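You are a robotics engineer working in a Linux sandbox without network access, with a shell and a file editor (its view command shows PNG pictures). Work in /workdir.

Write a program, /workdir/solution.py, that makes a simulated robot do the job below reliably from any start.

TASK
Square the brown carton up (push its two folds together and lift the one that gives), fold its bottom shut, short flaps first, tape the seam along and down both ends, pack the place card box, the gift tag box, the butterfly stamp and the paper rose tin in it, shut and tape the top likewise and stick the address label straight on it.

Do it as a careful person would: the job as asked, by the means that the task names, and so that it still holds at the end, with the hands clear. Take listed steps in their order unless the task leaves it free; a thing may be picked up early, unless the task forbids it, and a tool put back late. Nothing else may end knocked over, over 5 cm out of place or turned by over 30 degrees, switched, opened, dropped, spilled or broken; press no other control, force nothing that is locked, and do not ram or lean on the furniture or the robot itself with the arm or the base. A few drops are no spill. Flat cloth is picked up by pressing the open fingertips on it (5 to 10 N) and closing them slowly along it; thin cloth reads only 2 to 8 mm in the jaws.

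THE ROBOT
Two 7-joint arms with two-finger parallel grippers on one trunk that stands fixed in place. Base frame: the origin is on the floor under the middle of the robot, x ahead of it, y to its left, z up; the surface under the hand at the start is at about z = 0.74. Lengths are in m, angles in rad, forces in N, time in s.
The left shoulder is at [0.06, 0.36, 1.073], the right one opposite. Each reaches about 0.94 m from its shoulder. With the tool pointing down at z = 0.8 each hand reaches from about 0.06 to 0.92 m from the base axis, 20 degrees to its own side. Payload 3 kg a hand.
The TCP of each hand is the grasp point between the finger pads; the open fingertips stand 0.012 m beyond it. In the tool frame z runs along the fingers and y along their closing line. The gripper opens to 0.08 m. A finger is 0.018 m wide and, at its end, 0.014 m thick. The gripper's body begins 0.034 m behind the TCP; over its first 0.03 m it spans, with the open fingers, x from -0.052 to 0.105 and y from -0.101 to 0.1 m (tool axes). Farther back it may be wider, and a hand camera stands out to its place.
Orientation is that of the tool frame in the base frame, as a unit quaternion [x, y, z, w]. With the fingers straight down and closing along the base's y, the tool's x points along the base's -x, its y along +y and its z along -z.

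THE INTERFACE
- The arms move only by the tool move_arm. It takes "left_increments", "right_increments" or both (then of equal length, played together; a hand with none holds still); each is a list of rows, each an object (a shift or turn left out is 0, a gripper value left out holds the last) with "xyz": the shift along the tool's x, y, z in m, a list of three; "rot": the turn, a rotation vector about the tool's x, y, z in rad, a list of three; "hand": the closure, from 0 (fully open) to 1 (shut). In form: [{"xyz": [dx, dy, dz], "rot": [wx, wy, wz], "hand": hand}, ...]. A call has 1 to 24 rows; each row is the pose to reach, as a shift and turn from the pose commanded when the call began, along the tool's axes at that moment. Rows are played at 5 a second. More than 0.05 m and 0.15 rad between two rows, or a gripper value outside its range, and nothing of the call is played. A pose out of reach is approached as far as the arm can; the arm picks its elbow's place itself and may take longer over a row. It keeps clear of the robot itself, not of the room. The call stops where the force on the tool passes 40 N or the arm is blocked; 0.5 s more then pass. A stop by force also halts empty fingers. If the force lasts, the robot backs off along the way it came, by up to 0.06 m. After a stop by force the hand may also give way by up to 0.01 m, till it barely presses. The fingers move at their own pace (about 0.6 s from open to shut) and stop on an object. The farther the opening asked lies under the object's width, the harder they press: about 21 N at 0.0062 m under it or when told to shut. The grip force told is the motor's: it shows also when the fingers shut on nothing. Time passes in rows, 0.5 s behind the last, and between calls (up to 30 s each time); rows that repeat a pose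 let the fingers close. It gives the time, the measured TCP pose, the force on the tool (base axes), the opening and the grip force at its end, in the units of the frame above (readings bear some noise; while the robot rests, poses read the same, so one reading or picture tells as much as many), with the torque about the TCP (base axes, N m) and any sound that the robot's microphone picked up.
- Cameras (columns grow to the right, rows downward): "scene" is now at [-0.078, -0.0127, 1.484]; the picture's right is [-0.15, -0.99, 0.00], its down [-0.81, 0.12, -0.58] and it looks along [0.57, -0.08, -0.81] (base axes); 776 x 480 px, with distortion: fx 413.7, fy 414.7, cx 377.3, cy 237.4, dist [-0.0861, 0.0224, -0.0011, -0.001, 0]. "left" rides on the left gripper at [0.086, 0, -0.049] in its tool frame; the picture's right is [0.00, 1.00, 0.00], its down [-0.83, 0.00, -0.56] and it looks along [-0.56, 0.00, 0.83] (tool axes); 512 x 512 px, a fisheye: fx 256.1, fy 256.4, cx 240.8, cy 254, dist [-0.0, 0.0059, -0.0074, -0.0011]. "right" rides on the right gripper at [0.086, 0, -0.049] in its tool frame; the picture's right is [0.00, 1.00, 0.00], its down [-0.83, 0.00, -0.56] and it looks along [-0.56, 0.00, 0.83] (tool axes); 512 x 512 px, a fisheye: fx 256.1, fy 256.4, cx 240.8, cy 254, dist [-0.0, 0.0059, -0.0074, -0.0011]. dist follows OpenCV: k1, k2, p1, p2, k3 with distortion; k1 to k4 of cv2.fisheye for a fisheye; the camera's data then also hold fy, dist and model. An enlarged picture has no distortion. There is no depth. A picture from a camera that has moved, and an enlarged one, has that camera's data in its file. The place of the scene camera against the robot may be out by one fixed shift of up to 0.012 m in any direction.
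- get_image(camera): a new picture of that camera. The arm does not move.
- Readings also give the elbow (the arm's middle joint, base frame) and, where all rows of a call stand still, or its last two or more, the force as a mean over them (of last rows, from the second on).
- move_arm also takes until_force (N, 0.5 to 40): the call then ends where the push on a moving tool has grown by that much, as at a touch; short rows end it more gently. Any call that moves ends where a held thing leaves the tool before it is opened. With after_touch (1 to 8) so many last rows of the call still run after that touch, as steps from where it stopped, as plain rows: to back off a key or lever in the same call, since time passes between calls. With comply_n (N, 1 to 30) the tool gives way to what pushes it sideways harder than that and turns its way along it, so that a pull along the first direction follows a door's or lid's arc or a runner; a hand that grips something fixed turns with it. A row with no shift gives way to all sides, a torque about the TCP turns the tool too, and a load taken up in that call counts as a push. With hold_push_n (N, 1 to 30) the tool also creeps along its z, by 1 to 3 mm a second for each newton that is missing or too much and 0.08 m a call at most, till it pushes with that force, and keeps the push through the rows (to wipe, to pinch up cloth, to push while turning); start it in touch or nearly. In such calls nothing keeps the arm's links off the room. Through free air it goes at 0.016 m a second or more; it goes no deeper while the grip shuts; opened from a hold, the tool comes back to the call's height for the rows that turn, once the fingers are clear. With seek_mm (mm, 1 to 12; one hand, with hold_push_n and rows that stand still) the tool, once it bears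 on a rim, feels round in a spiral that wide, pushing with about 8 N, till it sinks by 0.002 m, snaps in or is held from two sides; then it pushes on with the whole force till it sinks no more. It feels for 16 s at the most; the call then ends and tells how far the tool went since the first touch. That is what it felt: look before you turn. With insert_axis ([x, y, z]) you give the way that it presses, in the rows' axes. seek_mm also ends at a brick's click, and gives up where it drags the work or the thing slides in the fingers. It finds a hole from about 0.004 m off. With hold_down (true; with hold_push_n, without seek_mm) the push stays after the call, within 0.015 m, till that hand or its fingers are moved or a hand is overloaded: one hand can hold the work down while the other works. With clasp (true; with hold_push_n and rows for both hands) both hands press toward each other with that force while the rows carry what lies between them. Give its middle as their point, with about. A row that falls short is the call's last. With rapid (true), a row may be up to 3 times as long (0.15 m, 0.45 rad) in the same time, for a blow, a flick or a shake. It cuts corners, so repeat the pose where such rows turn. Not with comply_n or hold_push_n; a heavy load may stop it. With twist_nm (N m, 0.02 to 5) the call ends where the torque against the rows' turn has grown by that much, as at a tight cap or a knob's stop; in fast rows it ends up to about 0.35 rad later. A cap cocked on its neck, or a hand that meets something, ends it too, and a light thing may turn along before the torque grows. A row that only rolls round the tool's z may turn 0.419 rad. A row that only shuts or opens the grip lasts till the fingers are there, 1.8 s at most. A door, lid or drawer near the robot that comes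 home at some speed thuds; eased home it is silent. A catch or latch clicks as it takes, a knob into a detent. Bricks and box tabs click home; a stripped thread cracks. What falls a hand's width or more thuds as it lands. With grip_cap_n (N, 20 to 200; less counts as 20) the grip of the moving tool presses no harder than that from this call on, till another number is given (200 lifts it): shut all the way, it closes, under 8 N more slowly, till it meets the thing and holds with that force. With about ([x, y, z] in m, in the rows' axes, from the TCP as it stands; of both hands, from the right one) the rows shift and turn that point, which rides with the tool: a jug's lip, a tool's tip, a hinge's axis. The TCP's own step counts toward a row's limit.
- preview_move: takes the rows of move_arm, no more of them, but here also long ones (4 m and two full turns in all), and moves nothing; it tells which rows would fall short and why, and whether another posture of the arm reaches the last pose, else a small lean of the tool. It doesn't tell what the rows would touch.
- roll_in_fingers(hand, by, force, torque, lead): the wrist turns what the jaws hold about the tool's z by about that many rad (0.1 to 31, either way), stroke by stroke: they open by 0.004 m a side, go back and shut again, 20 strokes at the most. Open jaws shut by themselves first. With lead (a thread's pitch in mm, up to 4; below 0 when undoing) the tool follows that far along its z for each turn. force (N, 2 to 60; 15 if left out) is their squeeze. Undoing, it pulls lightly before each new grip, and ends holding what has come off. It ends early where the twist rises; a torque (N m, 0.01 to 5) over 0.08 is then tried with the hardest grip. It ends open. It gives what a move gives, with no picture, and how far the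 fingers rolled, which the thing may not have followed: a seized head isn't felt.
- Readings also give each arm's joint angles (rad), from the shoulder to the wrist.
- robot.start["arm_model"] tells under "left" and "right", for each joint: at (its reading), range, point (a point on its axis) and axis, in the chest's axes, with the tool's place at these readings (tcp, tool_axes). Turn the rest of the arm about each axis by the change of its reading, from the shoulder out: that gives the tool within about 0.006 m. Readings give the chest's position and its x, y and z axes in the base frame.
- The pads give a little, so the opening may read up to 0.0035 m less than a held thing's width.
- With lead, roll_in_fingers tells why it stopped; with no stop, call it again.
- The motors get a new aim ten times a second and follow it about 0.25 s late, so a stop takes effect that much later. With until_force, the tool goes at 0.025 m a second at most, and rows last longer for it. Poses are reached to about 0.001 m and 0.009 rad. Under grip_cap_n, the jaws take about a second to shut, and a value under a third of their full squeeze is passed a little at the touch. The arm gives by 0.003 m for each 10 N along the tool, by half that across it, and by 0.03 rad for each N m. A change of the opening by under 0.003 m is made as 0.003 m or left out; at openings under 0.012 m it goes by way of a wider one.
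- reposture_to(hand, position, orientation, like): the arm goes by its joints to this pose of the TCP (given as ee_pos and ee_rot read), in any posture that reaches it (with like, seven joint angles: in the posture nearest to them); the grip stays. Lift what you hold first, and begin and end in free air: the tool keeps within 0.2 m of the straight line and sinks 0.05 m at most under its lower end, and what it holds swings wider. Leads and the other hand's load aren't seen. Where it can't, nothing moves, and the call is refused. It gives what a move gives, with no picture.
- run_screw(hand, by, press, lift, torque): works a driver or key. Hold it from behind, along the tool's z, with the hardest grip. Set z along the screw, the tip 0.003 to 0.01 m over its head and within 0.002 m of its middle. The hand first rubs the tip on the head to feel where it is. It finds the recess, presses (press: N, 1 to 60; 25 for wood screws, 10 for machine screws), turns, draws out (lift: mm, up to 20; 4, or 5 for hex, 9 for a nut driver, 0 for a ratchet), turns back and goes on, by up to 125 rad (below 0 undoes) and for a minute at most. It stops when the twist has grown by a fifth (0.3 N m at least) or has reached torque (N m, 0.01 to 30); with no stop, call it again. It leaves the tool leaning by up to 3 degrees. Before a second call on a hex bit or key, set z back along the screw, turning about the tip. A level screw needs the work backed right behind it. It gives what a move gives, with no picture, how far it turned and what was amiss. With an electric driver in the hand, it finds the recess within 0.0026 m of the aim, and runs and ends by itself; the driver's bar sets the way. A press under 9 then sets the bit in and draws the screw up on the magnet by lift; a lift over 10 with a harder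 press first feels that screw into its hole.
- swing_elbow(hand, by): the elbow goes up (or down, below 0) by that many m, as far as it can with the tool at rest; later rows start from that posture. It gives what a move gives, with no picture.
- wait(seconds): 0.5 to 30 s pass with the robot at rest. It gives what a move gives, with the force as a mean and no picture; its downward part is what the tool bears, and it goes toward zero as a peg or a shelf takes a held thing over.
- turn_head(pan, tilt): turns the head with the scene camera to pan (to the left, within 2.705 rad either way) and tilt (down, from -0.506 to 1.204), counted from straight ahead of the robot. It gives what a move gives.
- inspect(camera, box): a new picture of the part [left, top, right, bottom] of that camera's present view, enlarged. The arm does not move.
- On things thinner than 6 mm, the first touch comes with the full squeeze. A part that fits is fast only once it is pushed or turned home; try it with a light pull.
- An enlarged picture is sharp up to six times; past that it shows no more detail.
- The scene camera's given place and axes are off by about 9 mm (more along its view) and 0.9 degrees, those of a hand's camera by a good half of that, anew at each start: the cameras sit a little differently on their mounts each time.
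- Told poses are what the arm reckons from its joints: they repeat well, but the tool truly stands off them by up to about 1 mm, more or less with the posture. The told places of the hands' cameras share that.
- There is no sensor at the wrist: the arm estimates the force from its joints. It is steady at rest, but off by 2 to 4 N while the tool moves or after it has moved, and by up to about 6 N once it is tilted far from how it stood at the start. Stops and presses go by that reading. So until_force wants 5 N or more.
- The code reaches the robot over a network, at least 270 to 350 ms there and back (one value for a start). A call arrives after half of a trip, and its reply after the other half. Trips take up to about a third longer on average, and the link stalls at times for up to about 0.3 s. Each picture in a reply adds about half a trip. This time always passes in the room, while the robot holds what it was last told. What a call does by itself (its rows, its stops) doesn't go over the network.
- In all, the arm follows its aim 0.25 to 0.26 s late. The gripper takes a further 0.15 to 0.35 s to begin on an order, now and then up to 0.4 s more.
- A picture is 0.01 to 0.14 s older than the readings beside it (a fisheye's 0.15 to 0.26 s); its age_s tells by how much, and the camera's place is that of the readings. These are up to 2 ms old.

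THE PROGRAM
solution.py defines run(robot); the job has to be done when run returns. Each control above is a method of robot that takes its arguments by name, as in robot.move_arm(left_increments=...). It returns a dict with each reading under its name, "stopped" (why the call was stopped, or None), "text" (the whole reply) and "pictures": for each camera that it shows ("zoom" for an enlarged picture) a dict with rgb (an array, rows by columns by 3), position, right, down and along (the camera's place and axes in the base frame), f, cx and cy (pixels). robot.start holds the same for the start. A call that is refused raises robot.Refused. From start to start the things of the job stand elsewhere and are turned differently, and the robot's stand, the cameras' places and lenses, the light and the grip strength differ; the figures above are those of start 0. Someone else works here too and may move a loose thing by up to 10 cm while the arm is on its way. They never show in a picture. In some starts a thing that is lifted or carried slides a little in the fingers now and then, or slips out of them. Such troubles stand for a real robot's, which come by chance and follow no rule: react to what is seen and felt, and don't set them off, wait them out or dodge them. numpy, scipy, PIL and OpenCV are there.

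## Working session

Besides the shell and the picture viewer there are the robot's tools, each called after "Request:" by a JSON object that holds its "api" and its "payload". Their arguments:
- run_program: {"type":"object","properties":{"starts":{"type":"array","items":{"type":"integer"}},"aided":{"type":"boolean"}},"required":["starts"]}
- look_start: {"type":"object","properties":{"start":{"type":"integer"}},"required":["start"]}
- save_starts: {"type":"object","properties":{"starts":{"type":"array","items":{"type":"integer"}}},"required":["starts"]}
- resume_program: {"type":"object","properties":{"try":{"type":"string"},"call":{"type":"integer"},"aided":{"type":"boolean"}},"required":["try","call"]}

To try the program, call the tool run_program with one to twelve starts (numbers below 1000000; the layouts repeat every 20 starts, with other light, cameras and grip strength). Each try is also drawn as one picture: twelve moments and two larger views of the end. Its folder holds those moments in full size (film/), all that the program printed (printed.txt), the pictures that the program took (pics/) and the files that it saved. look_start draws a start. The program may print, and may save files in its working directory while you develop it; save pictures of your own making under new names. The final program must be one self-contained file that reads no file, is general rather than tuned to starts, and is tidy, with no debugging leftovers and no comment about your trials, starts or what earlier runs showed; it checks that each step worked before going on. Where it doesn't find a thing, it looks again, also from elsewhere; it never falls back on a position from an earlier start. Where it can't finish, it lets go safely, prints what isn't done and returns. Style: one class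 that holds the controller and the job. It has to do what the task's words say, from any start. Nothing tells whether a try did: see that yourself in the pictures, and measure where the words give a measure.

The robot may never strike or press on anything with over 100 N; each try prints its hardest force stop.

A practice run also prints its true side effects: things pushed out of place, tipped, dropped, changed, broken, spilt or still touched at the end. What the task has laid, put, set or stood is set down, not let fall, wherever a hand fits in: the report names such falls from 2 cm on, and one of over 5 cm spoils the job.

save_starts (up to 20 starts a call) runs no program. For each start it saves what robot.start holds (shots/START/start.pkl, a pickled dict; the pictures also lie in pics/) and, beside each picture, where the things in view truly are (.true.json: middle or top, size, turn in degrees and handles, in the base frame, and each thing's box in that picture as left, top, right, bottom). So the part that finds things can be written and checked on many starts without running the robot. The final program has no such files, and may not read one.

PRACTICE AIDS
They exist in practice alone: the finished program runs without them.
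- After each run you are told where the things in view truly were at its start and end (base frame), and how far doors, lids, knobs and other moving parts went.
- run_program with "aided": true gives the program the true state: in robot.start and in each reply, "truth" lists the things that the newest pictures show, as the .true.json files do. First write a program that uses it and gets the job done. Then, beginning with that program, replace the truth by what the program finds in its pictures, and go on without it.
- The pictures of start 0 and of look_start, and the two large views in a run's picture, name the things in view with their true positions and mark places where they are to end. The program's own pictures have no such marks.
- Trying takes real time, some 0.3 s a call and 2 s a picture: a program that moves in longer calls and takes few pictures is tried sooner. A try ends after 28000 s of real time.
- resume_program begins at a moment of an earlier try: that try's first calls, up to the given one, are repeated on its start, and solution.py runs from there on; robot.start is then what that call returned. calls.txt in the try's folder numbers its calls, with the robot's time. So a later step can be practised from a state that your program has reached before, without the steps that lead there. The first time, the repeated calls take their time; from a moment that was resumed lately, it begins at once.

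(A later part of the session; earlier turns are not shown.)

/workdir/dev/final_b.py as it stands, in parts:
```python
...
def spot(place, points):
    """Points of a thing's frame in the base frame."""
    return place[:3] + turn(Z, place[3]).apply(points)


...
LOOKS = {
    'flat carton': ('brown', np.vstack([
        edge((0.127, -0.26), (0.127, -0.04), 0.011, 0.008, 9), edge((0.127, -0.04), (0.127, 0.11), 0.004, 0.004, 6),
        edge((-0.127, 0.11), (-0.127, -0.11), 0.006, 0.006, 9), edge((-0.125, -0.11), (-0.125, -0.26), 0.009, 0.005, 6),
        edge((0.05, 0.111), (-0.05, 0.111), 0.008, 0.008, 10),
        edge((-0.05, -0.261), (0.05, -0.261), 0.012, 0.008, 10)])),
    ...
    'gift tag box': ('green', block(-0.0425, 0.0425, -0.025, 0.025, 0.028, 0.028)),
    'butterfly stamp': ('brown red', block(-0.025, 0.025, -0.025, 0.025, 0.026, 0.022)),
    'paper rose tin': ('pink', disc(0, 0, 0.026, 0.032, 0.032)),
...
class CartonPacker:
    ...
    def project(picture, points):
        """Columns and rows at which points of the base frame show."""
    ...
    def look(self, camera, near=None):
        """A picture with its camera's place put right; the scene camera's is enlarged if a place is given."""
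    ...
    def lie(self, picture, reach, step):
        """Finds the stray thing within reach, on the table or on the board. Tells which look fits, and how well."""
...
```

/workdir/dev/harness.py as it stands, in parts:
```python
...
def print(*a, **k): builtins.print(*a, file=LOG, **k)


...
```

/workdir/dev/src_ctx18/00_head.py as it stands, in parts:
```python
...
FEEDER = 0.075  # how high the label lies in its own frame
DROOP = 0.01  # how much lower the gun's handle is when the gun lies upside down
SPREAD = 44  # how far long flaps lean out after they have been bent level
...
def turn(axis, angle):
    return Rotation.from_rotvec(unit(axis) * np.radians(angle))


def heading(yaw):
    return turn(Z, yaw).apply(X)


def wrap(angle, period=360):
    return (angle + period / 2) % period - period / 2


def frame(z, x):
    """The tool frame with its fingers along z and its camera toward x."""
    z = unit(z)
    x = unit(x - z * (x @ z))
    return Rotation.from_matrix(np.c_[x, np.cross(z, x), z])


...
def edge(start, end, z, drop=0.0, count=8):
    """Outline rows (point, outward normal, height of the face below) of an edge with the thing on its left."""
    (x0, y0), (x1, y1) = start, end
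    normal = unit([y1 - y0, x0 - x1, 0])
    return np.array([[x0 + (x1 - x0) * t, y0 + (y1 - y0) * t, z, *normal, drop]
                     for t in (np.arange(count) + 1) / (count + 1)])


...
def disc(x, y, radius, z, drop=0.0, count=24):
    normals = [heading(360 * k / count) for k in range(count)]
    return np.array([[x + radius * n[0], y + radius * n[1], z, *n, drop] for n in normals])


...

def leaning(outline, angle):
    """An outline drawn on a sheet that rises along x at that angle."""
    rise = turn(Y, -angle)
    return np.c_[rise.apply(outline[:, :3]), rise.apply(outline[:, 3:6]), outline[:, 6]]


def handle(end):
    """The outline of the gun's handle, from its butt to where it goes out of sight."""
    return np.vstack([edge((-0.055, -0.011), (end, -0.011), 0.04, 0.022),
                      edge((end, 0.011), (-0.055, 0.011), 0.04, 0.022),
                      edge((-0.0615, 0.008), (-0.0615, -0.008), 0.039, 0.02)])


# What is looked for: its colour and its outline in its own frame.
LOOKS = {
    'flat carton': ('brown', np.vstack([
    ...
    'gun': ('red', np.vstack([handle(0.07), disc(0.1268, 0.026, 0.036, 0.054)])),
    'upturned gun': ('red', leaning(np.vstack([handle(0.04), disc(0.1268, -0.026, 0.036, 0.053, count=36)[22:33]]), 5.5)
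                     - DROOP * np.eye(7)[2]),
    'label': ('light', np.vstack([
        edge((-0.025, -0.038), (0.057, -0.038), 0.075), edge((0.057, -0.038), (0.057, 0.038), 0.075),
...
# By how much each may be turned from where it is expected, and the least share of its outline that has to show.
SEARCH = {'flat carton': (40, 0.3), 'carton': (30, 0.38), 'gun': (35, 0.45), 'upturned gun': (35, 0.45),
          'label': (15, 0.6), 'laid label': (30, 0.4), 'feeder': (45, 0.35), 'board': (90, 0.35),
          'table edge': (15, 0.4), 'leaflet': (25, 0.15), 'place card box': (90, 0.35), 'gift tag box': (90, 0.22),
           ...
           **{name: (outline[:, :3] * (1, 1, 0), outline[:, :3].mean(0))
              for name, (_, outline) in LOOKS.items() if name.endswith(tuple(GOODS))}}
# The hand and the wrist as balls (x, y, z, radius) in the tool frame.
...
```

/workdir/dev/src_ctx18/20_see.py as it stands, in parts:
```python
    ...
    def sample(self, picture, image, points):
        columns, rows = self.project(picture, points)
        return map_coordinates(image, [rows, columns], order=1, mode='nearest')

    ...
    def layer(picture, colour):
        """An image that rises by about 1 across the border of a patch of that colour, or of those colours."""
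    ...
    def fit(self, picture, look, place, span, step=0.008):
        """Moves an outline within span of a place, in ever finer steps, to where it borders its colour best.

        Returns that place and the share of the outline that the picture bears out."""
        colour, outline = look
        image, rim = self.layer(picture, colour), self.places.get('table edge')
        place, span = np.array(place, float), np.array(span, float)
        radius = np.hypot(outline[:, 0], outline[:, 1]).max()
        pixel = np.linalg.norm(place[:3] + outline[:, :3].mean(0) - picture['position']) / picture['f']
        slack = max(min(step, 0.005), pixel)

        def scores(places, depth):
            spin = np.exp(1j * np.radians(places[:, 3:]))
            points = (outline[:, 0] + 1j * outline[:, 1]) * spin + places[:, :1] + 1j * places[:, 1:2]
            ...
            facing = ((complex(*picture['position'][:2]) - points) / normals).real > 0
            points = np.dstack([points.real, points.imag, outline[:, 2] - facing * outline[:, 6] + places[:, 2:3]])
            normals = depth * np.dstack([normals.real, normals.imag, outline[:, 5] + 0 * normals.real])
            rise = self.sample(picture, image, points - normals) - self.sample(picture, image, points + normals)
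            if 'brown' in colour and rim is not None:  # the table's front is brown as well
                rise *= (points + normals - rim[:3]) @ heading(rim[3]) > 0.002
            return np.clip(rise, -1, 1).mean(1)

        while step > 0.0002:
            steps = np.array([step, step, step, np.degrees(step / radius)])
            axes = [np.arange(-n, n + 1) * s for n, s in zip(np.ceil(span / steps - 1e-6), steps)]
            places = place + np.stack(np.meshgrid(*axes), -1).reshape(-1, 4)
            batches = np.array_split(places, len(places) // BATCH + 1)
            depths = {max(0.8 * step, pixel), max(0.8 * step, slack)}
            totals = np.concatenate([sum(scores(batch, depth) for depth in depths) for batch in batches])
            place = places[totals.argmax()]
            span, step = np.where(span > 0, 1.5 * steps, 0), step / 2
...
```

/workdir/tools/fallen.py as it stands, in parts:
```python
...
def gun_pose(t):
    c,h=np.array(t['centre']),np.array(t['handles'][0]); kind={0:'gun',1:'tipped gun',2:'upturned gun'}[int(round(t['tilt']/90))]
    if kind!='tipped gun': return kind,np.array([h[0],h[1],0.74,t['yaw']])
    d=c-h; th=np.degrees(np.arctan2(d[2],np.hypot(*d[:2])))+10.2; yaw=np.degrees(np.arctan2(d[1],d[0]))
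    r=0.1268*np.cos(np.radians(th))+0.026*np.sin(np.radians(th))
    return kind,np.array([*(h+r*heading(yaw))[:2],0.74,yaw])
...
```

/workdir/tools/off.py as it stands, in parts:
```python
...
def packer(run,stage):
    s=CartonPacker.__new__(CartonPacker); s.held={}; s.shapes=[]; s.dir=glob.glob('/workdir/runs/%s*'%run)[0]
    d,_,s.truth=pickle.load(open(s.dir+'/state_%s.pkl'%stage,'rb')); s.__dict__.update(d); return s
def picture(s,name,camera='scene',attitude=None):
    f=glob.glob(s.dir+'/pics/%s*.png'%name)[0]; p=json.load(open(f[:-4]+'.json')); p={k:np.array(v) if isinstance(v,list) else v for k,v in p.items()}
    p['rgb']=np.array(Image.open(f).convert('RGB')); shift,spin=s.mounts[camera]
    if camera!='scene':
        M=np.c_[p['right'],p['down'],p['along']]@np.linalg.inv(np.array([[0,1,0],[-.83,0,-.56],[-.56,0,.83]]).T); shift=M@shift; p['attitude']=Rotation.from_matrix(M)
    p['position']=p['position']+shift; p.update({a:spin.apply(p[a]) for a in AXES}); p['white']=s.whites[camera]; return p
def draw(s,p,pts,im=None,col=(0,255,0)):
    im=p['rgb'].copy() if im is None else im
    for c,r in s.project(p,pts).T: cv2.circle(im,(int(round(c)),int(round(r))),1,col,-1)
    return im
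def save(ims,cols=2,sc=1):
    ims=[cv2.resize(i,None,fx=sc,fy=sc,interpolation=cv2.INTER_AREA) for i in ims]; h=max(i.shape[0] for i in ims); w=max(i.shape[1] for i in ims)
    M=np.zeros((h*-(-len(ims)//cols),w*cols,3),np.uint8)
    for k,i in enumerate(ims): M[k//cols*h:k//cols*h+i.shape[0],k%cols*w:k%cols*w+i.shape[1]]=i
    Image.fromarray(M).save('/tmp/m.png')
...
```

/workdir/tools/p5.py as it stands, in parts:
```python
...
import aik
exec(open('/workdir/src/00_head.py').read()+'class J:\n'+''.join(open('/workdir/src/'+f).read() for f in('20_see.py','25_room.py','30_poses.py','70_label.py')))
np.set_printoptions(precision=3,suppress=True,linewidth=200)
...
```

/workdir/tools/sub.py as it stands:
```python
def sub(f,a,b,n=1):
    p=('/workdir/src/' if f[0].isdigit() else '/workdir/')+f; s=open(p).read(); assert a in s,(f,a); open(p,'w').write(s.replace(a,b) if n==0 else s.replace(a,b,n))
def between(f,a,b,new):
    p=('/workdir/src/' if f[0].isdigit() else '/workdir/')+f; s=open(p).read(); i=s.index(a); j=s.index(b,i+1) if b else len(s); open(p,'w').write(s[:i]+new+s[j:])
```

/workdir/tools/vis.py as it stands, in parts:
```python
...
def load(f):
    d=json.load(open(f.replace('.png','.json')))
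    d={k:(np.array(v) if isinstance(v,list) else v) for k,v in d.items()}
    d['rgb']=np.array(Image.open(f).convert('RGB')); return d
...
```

```bash
cd /workdir; cat > /tmp/a.py <<'E'
__name__='x'; exec(open('/workdir/tools/fallen.py').read())
ims=[]; s=packer('112_start256','d1')
for f in ('079_start30/look_find_stray_133','081_start42/look_find_stray_138','096_start163/look_find_stray_113','112_start256/look_find_stray_208'):
    p,places,truth,*_=pickle.load(open('/workdir/runs/%s.pkl'%f,'rb')); t=truth['red parcel tape gun']; k,pl=gun_pose(t)
    c,r=s.project(p,np.array(t['centre'])); c,r=int(c),int(r)
    im=np.pad(p['rgb'],((100,100),(100,100),(0,0)))
    ims.append(cv2.resize(im[r+10:r+190,c+10:c+190],(400,400),interpolation=cv2.INTER_CUBIC))
for n in ('213','216','219','224'):
    q=picture(s,n+'_right','right'); ims.append(cv2.resize(draw(s,q,spot(pl,LOOKS['upturned gun'][1][:,:3])),(400,400)))
save(ims,4)
E
python3 /tmp/a.py
```

```text
(no output)
```

View /tmp/m.png

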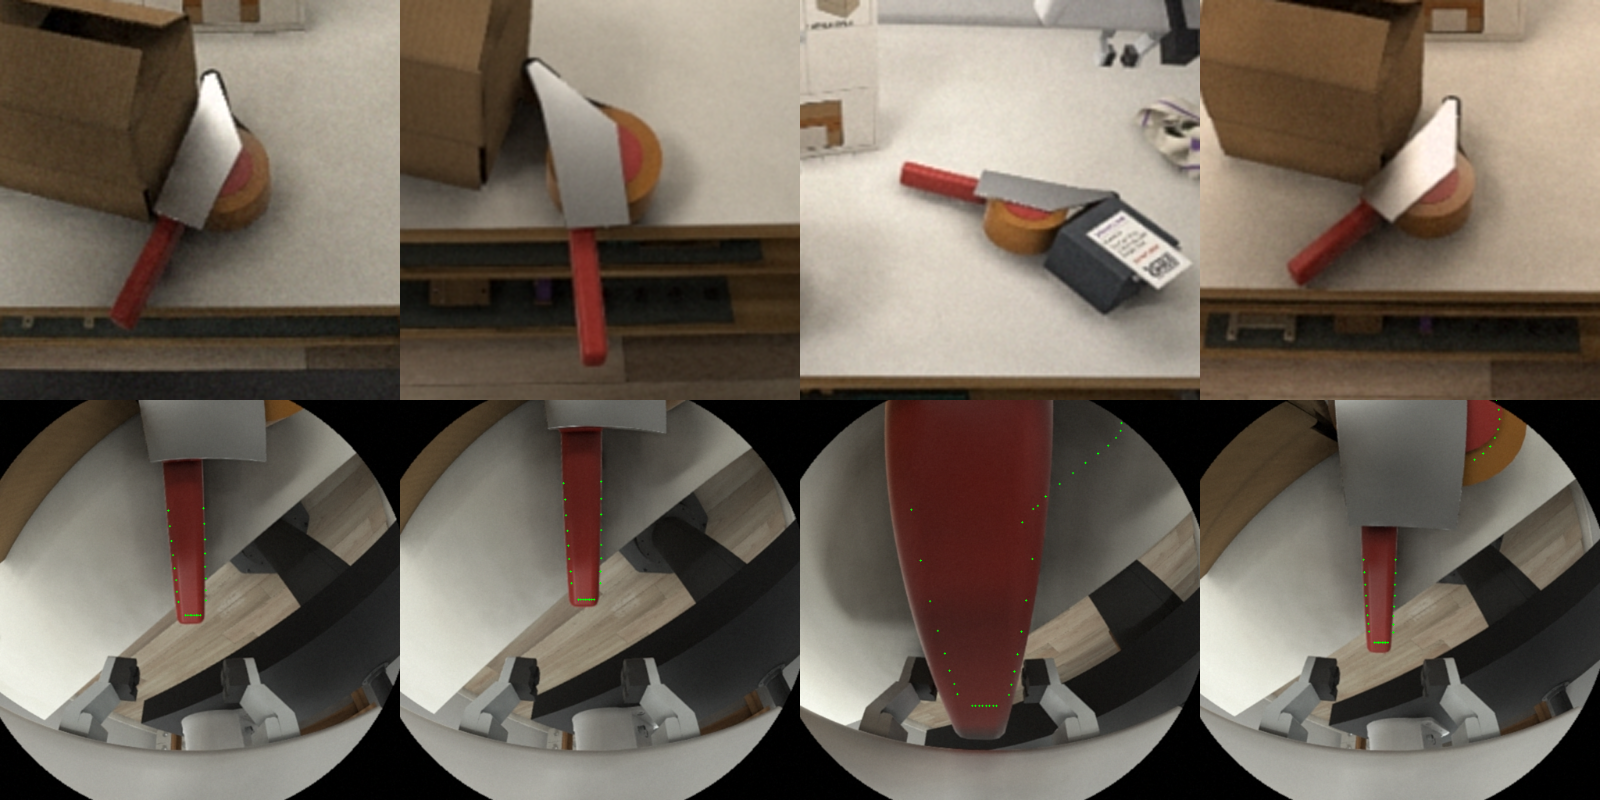

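```bash
cd /workdir; python3 - <<'E'
exec(open('/workdir/tools/sub.py').read())
sub('src/00_head.py','''DROOP = 0.01  # how much lower the gun's handle is when the gun lies upside down''','''DROOP = 0.005  # how much lower the handle of an upturned gun is, midway in its rocking on the hub''')
sub('src/00_head.py','''# What is looked for: its colour and its outline in its own frame.
''','''def wheel(radius, width):
    """The outline of a roll that stands on its rim, with its axis along y."""
    rims = [(radius * np.sin(angle), side * width / 2, radius + rise, 0, side, 0, 2 * rise) for side in (-1, 1)
            for angle in np.linspace(-1.1, 1.1, 12) for rise in [radius * np.cos(angle)]]
    return np.vstack([rims, edge((-0.9 * radius, width / 2), (-0.9 * radius, -width / 2), 1.4 * radius, 0.8 * radius)])


# What is looked for: its colour and its outline in its own frame, and perhaps those of a second part.
''')
sub('src/00_head.py','''    'upturned gun': ('red', leaning(np.vstack([handle(0.04), disc(0.1268, -0.026, 0.036, 0.053, count=36)[22:33]]), 5.5)
                     - DROOP * np.eye(7)[2]),
''','''    'upturned gun': ('red', leaning(handle(0.06), 2.7) - DROOP * np.eye(7)[2],
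                     'brown', disc(0.1268, -0.026, 0.052, 0.055, 0.052, count=48)[28:45]),
    'tipped gun': ('red', leaning(handle(0.07)[:16] - (0.1268, 0, 0.003, 0, 0, 0, 0), 25) + 0.052 * np.eye(7)[2] * 0,
                   'brown', wheel(0.052, 0.05)),
''')
E
grep -n "def sub" -A8 tools/sub.py; grep -n "LOOKS\[" src/*.py | cut -c1-170
```

```text
1:def sub(f,a,b,n=1):
2-    p=('/workdir/src/' if f[0].isdigit() else '/workdir/')+f; s=open(p).read(); assert a in s,(f,a); open(p,'w').write(s.replace(a,b) if n==0 else s.replace(a,b,n))
3-def between(f,a,b,new):
4-    p=('/workdir/src/' if f[0].isdigit() else '/workdir/')+f; s=open(p).read(); i=s.index(a); j=s.index(b,i+1) if b else len(s); open(p,'w').write(s[:i]+new+s[j:])
src/00_head.py:233:LOOKS.update({f'tipped {name}': (LOOKS[name][0], block(-a / 2, a / 2, -c / 2, c / 2, 0.94 * b, 0.9 * b))
src/22_find.py:39:        looks = [self.silhouette(picture, shape) for shape in self.shapes] if name == 'carton' else [LOOKS[name]]
src/22_find.py:58:        middle = spot(self.places[name], LOOKS[name][1][:, :3].mean(0) if name in LOOKS else (0, 0, 0))
src/22_find.py:77:        fits = {name: self.fit(picture, LOOKS[name], self.places[self.stray],
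src/22_find.py:89:            if self.room(self.beads(LOOKS[name][1]), self.find(name)[None], ['table edge'])[0] < -0.15:
src/22_find.py:106:        place, score = self.fit(picture, LOOKS['finger pads'], np.zeros(4), (0.014, 0.011, 0.014, 0), 0.001)
src/22_find.py:115:            place, score = self.fit(picture, LOOKS[name], self.places[name], (0.04, 0.04, 0, 3), 0.005)
src/22_find.py:117:                points = LOOKS[name][1][::4, :3] if name not in GOODS else [(0, 0, GOODS[name][2])] * 3
src/22_find.py:141:        self.places['label'] = max((self.fit(picture, LOOKS['label'], self.places['feeder'] + (0, 0, 0, quarter),
src/22_find.py:171:        self.wall = self.fit(picture, LOOKS['wall'], beyond, (0, 0.13, 0, 2), 0.005)[0][1]
```

```bash
cd /workdir; python3 - <<'E'
exec(open('/workdir/tools/sub.py').read())
between('00_head.py','''    'upturned gun': ('red', leaning(''','''    'label': (''','''    'upturned gun': ('red', leaning(handle(0.06), 2.7, (0, 0, 0.029), (0, 0, 0.029 - DROOP)),
                     'brown', disc(0.1268, -0.026, 0.052, 0.055, 0.052, count=48)[28:45]),
    'tipped gun': ('red', leaning(handle(0.07)[:16], 25, (0.1268, 0, 0.003), (0, 0, 0.052)),
                   'brown', wheel(0.052, 0.05)),
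''')
between('00_head.py','def leaning(outline, angle):','def handle(end)','''def leaning(outline, angle, pivot=(0, 0, 0), at=(0, 0, 0)):
    """An outline turned about a pivot so that it rises along x at that angle, and put with that pivot at a point."""
    rise = turn(Y, -angle)
    return np.c_[at + rise.apply(outline[:, :3] - pivot), rise.apply(outline[:, 3:6]), outline[:, 6]]


''')
sub('00_head.py',"""'gun': (35, 0.45), 'upturned gun': (35, 0.45),
""","""'gun': (35, 0.45), 'upturned gun': (35, 0.35),
          'tipped gun': (35, 0.3),
""")
between('20_see.py','''        colour, outline = look
''','''        while step > 0.0002:''','''        parts = [(colour, self.layer(picture, colour), rows) for colour, rows in zip(look[::2], look[1::2])]
        outline, rim = np.vstack(look[1::2]), self.places.get('table edge')
        place, span = np.array(place, float), np.array(span, float)
        radius = np.hypot(outline[:, 0], outline[:, 1]).max()
        pixel = np.linalg.norm(place[:3] + outline[:, :3].mean(0) - picture['position']) / picture['f']
        slack = max(min(step, 0.005), pixel)

        def rises(colour, image, rows, places, depth):
            spin = np.exp(1j * np.radians(places[:, 3:]))
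            points = (rows[:, 0] + 1j * rows[:, 1]) * spin + places[:, :1] + 1j * places[:, 1:2]
            normals = (rows[:, 3] + 1j * rows[:, 4]) * spin
            facing = ((complex(*picture['position'][:2]) - points) / normals).real > 0
            points = np.dstack([points.real, points.imag, rows[:, 2] - facing * rows[:, 6] + places[:, 2:3]])
            normals = depth * np.dstack([normals.real, normals.imag, rows[:, 5] + 0 * normals.real])
            rise = self.sample(picture, image, points - normals) - self.sample(picture, image, points + normals)
            if 'brown' in colour and rim is not None:  # the table's front is brown as well
                rise *= (points + normals - rim[:3]) @ heading(rim[3]) > 0.002
            return np.clip(rise, -1, 1)

        def scores(places, depth):
            return np.hstack([rises(*part, places, depth) for part in parts]).mean(1)

''')
E
cat > tools/lie.py <<'E'
__name__='x'; exec(open('/workdir/tools/fallen.py').read())
s=packer('112_start256','d1'); ims=[]; seen=set()
for f in sorted(glob.glob('/workdir/runs/*/look_find_stray*.pkl')):
    if int(f.split('/')[3][:3])<78: continue
    p,places,truth,*_=pickle.load(open(f,'rb')); t=truth.get('red parcel tape gun')
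    if not t or 'tilt' not in t or not 0.75<t['centre'][2]<0.8 or p.get('model')=='fisheye' or 'gun' not in places: continue
    k,pl=gun_pose(t); key=(f.split('/')[3].split('_')[1],k,tuple(np.round(pl[:2],2)))
    if key in seen or (k=='gun' and (places['gun'][3]!=0 or len(sys.argv)<2)): continue
    seen.add(key); s.places=dict(places); s.stray='gun'
    if k!='gun' and np.linalg.norm(places['gun'][:2]-pl[:2])>0.3: print('far',places['gun'],pl)
    fits={n:s.fit(p,LOOKS[n],places['gun'],(0.25,0.25,0,180),0.012) for n in ('gun','upturned gun','tipped gun')}
    e=fits[k][0]-pl; e[3]=wrap(e[3])
    print(f.split('/')[3],k,t['tilt'],'OK ' if max(fits,key=lambda n:fits[n][1])==k else 'BAD',[round(float(v[1]),2) for v in fits.values()],np.round(e[[0,1,3]]*(1e3,1e3,1)))
    if k!='gun':
        im=cv2.resize(p['rgb'],None,fx=3,fy=3,interpolation=cv2.INTER_CUBIC); o=np.vstack(LOOKS[k][1::2]); q=spot(fits[k][0],o[:,:3]); nrm=turn(Z,fits[k][0][3]).apply(o[:,3:6])
        q[:,2]-=o[:,6]*(((p['position']-q)[:,:2]*nrm[:,:2]).sum(1)>0)
        for c,r in s.project(p,q).T*3+1: cv2.circle(im,(int(c),int(r)),1,(0,255,0),-1)
        c,r=(s.project(p,np.array(t['centre']))*3).astype(int); ims.append(np.pad(im,((300,300),(300,300),(0,0)))[r+90:r+510,c+110:c+490])
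save(ims,4)
E
time python3 tools/lie.py
```

```text
Traceback (most recent call last):
  File "/workdir/tools/lie.py", line 1, in <module>
    __name__='x'; exec(open('/workdir/tools/fallen.py').read())
                  ~~~~^^^^^^^^^^^^^^^^^^^^^^^^^^^^^^^^^^^^^^^^^
  File "<string>", line 1, in <module>
  File "<string>", line 3, in <module>
  File "<string>", line 281, in <module>
ValueError: too many values to unpack (expected 2)

real	0m0.394s
user	0m0.533s
sys	0m0.039s
```

View /tmp/m.png

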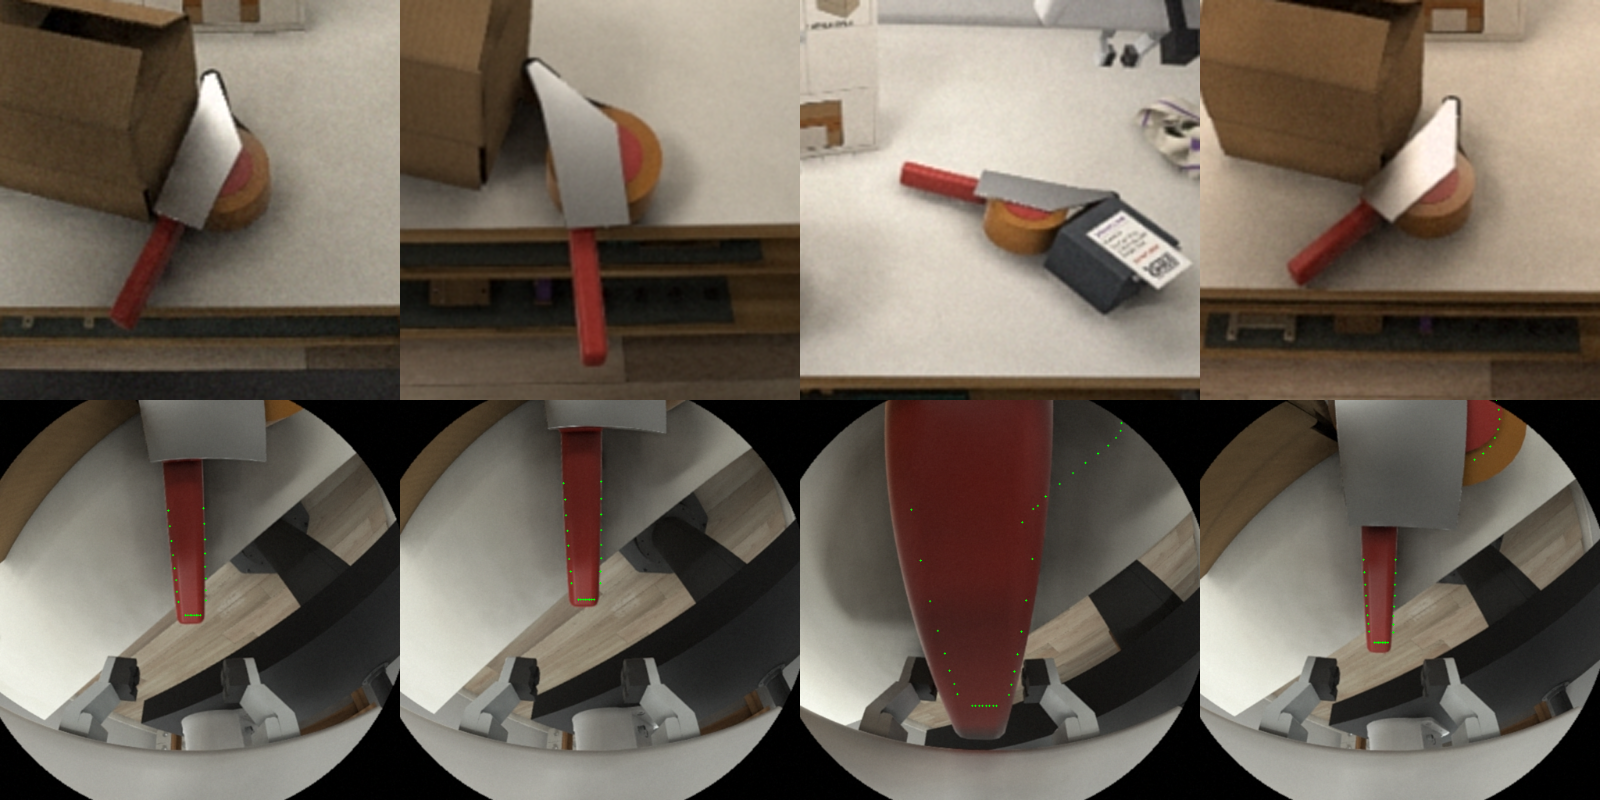

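```bash
cd /workdir; python3 - <<'E'
exec(open('/workdir/tools/sub.py').read())
sub('00_head.py','for name, (_, outline) in LOOKS.items()','for name, (_, outline, *_) in LOOKS.items()')
E
time python3 tools/lie.py
```

```text
079_start30 upturned gun 176 OK  [0.45, 0.83, 0.29] [-0.  0. -0.]
081_start42 upturned gun 174 OK  [0.45, 0.78, 0.31] [ 2.  6. -2.]
091_start100 tipped gun 90 OK  [0.39, 0.47, 0.51] [ 0. -1. -5.]
096_start163 upturned gun 176 OK  [0.39, 0.79, 0.31] [-9.  2.  2.]
112_start241 tipped gun 90 OK  [0.33, 0.43, 0.58] [-1. -7. -7.]
112_start245 tipped gun 90 OK  [0.3, 0.42, 0.59] [ 1. -1. -4.]
112_start252 tipped gun 90 OK  [0.27, 0.22, 0.35] [ 2.  2. -4.]
far [ 0.42  -0.196  0.74  -5.242] [  0.374   0.116   0.74  -43.   ]
112_start256 upturned gun 180 BAD [0.27, 0.3, 0.35] [121. -88.  73.]
real	0m22.503s
user	0m22.431s
sys	0m0.280s
```

View /tmp/m.png

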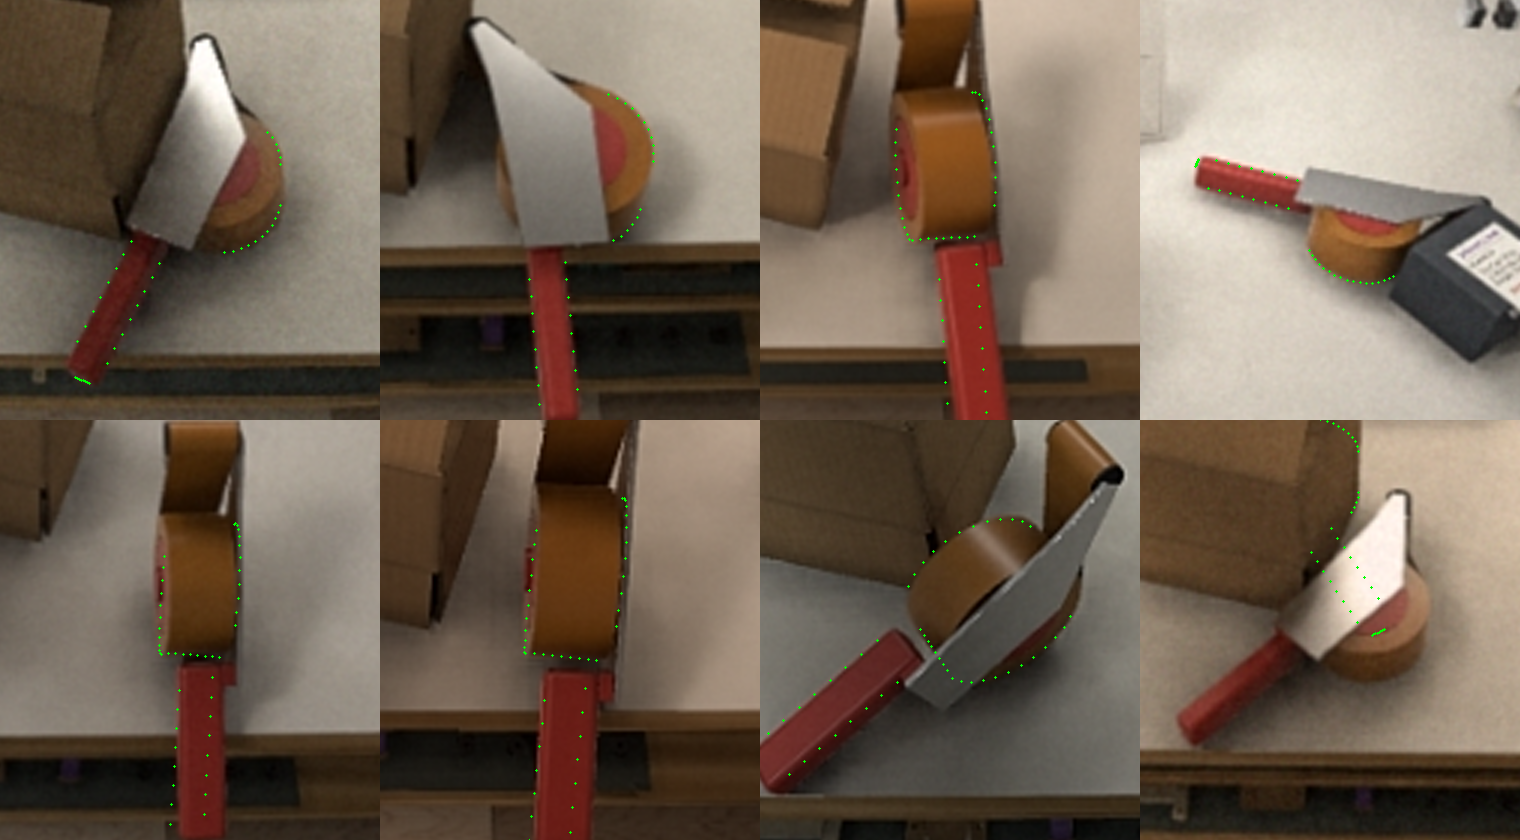

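```bash
cd /workdir; python3 - <<'E'
exec(open('/workdir/tools/sub.py').read())
sub('00_head.py','''leaning(handle(0.07)[:16], 25, (0.1268, 0, 0.003), (0, 0, 0.052)),
                   'brown', wheel(0.052, 0.05)),''','''leaning(np.vstack([edge((-0.05, -0.0145), (0.07, -0.0145), 0.008, 0.016, 16),
                                             edge((0.07, 0.0145), (-0.05, 0.0145), 0.008, 0.016, 16)]),
                                  23, (0.1268, 0, -0.026), (0, 0, 0.052)),
                   'brown', wheel(0.052, 0.048)),''')
sub('tools/lie.py',"(0.25,0.25,0,180)","(0.32,0.32,0,180)")
sub('tools/lie.py',"    if k!='gun' and np.linalg","    if 0 and np.linalg")
E
time python3 tools/lie.py all
```

```text
079_start24 gun 0 OK  [0.78, 0.6, 0.58] [-0. -1.  1.]
079_start30 upturned gun 176 OK  [0.45, 0.83, 0.36] [-0.  0. -0.]
080_start31 gun 0 OK  [0.78, 0.43, 0.5] [ 1. -1.  1.]
080_start33 gun 0 OK  [0.82, 0.55, 0.67] [-0.  3.  0.]
081_start42 upturned gun 174 OK  [0.45, 0.78, 0.44] [ 2.  6. -2.]
083_start99 gun 0 OK  [0.79, 0.53, 0.53] [-2. -0. -0.]
084_start42 gun 0 BAD [0.48, 0.82, 0.48] [-183.  226. -176.]
090_start30 gun 0 OK  [0.53, 0.34, 0.25] [-206.  306.  -60.]
091_start100 tipped gun 90 OK  [0.39, 0.47, 0.53] [ 0. -2. -4.]
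093_start124 gun 0 OK  [0.76, 0.57, 0.56] [ 0. -0.  0.]
096_start160 gun 0 OK  [0.81, 0.53, 0.53] [ 2. -2.  0.]
096_start161 gun 0 OK  [0.75, 0.54, 0.51] [-1. -1.  0.]
096_start161 gun 0 OK  [0.77, 0.49, 0.52] [-1. -1.  0.]
096_start161 gun 0 OK  [0.77, 0.46, 0.5] [-1. -1.  0.]
096_start162 gun 0 OK  [0.74, 0.49, 0.53] [-2.  0.  0.]
096_start163 upturned gun 176 OK  [0.39, 0.79, 0.35] [-9.  2.  2.]
096_start163 gun 0 OK  [0.76, 0.58, 0.54] [-1.  3.  1.]
096_start164 gun 7 BAD [0.07, 0.25, 0.19] [248. 379.  65.]
096_start165 gun 0 OK  [0.75, 0.6, 0.59] [-0. -0.  0.]
096_start165 gun 0 OK  [0.71, 0.58, 0.56] [-1. -1.  0.]
096_start167 gun 0 OK  [0.7, 0.6, 0.65] [-2.  2.  0.]
099_start219 gun 0 OK  [0.76, 0.52, 0.55] [1. 0. 0.]
107_start216 gun 0 BAD [0.1, 0.31, 0.18] [180. 482. 107.]
110_start241 gun 0 OK  [0.75, 0.56, 0.55] [ 2. -3.  0.]
110_start249 gun 0 OK  [0.76, 0.63, 0.6] [1. 1. 1.]
111_start258 gun 0 OK  [0.79, 0.61, 0.61] [-2. -1.  1.]
112_start241 tipped gun 90 OK  [0.33, 0.43, 0.59] [-1. -8. -5.]
112_start245 gun 0 OK  [0.72, 0.5, 0.51] [3. 2. 0.]
112_start245 gun 0 OK  [0.75, 0.64, 0.62] [1. 2. 0.]
112_start245 gun 0 OK  [0.71, 0.54, 0.54] [4. 2. 1.]
112_start245 gun 0 OK  [0.72, 0.53, 0.54] [2. 1. 1.]
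112_start245 tipped gun 90 OK  [0.3, 0.42, 0.58] [ 1. -1. -3.]
112_start250 gun 0 OK  [0.79, 0.53, 0.52] [0. 1. 0.]
112_start250 gun 0 OK  [0.77, 0.47, 0.55] [ 0.  3. -0.]
112_start252 tipped gun 90 BAD [0.34, 0.53, 0.45] [-1.  2. -2.]
112_start256 upturned gun 180 OK  [0.43, 0.8, 0.41] [ 2. -0. -2.]
real	2m52.705s
user	2m52.272s
sys	0m0.616s
```

```bash
cd /workdir; cat > /tmp/a.py <<'E'
__name__='x'; exec(open('/workdir/tools/fallen.py').read())
s=packer('112_start256','d1'); ims=[]
def model(th,hw=0.0145):
    return leaning(np.vstack([edge((-0.05,-hw),(0.07,-hw),0.008,0.016,16),edge((0.07,hw),(-0.05,hw),0.008,0.016,16)]),th,(0.1268,0,-0.026),(0,0,0.052))
for f in ('091_start100/look_find_stray_407','112_start241/look_find_stray_130','112_start245/look_find_stray_294','112_start252/look_find_stray_168'):
    p,places,truth,*_=pickle.load(open('/workdir/runs/%s.pkl'%f,'rb')); t=truth['red parcel tape gun']; k,pl=gun_pose(t); s.places=dict(places)
    d=np.array(t['centre'])-t['handles'][0]; th=np.degrees(np.arctan2(d[2],np.hypot(*d[:2])))+10.2
    print(f,round(th),[round(s.fit(p,l,pl,(0.008,0.008,0,3),0.002)[1],2) for l in (('red',model(th)),('red',model(23)),('red',model(th,0.013)),('brown',wheel(.052,.048)[:12]),('brown',wheel(.052,.048)[12:24]),('brown',wheel(.052,.048)[24:]),('brown',wheel(.052,.048)),('brown red',wheel(.052,.048)))])
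    L=np.dstack([s.layer(p,'red'),s.layer(p,'brown'),0*s.layer(p,'red')])
    im=cv2.resize(np.uint8(L*255),None,fx=3,fy=3,interpolation=cv2.INTER_CUBIC); o=np.vstack([model(th),wheel(.052,.048)]); q=spot(pl,o[:,:3]); nrm=turn(Z,pl[3]).apply(o[:,3:6])
    q[:,2]-=o[:,6]*(((p['position']-q)[:,:2]*nrm[:,:2]).sum(1)>0)
    for c,r in s.project(p,q).T*3+1: cv2.circle(im,(int(c),int(r)),1,(255,255,255),-1)
    c,r=(s.project(p,np.array(t['centre']))*3).astype(int); ims.append(np.pad(im,((400,400),(400,400),(0,0)))[r+130:r+730,c+200:c+580])
save(ims,4)
E
python3 /tmp/a.py
```

```text
091_start100/look_find_stray_407 25 [np.float64(0.48), np.float64(0.51), np.float64(0.47), np.float64(0.78), np.float64(0.48), np.float64(0.57), np.float64(0.55), np.float64(0.54)]
112_start241/look_find_stray_130 34 [np.float64(0.5), np.float64(0.51), np.float64(0.49), np.float64(0.92), np.float64(0.59), np.float64(0.52), np.float64(0.68), np.float64(0.57)]
112_start245/look_find_stray_294 34 [np.float64(0.51), np.float64(0.54), np.float64(0.48), np.float64(0.94), np.float64(0.64), np.float64(0.71), np.float64(0.73), np.float64(0.69)]
112_start252/look_find_stray_168 20 [np.float64(0.69), np.float64(0.65), np.float64(0.51), np.float64(0.63), np.float64(0.25), np.float64(0.68), np.float64(0.29), np.float64(0.29)]
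```

View /tmp/m.png

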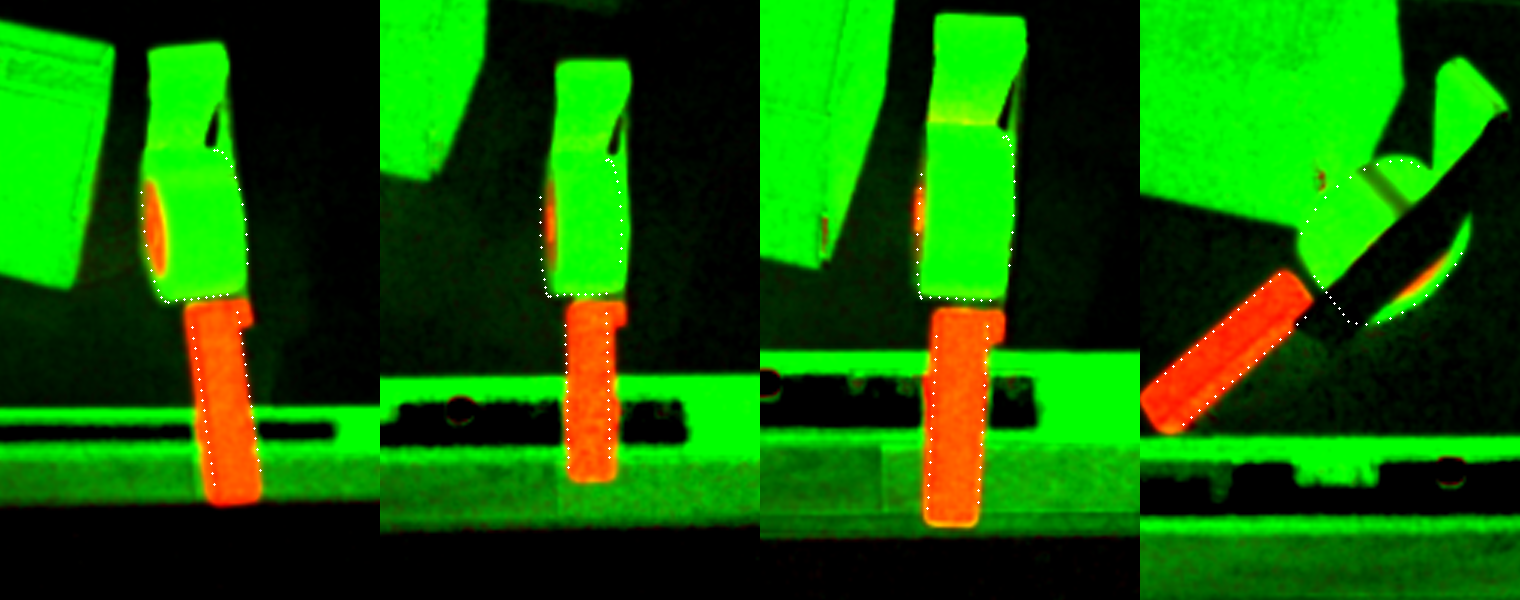

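```bash
cd /workdir; cat > /tmp/a.py <<'E'
__name__='x'; exec(open('/workdir/tools/fallen.py').read())
s=packer('112_start256','d1'); ims=[]
def model(th,hw=0.0145,top=0.008):
    return leaning(np.vstack([edge((-0.055,-hw),(0.065,-hw),top,2*top,16),edge((0.065,hw),(-0.055,hw),top,2*top,16)]),th,(0.1268,0,-0.026),(0,0,0.052))
for f in ('091_start100/look_find_stray_407','112_start241/look_find_stray_130','112_start245/look_find_stray_294','112_start252/look_find_stray_168'):
    p,places,truth,*_=pickle.load(open('/workdir/runs/%s.pkl'%f,'rb')); t=truth['red parcel tape gun']; k,pl=gun_pose(t); s.places=dict(places)
    for top in (0.007,0.009):
      print(f[:12],top,[round(float(s.fit(p,('red',model(23,hw,top)),pl,(0.008,0.008,0,3),0.002)[1]),2) for hw in (0.015,0.016,0.017,0.018,0.019)],
      [round(float(s.fit(p,('red',model(23,0.017,top),'brown',wheel(.052,w)),pl,(0.008,0.008,0,3),0.002)[1]),2) for w in (0.046,0.048,0.05,0.052,0.054)])
E
python3 /tmp/a.py
```

```text
091_start100 0.007 [0.57, 0.76, 0.88, 0.93, 0.92] [0.64, 0.66, 0.68, 0.69, 0.7]
091_start100 0.009 [0.64, 0.82, 0.9, 0.92, 0.89] [0.66, 0.67, 0.7, 0.71, 0.71]
112_start241 0.007 [0.56, 0.79, 0.88, 0.93, 0.92] [0.74, 0.75, 0.74, 0.71, 0.7]
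112_start241 0.009 [0.62, 0.82, 0.89, 0.92, 0.91] [0.75, 0.75, 0.75, 0.73, 0.71]
112_start245 0.007 [0.59, 0.78, 0.87, 0.89, 0.81] [0.75, 0.78, 0.77, 0.74, 0.72]
112_start245 0.009 [0.62, 0.81, 0.88, 0.88, 0.79] [0.76, 0.78, 0.78, 0.75, 0.72]
112_start252 0.007 [0.57, 0.76, 0.85, 0.89, 0.87] [0.56, 0.56, 0.57, 0.58, 0.59]
112_start252 0.009 [0.78, 0.86, 0.9, 0.88, 0.74] [0.59, 0.59, 0.6, 0.61, 0.62]
```

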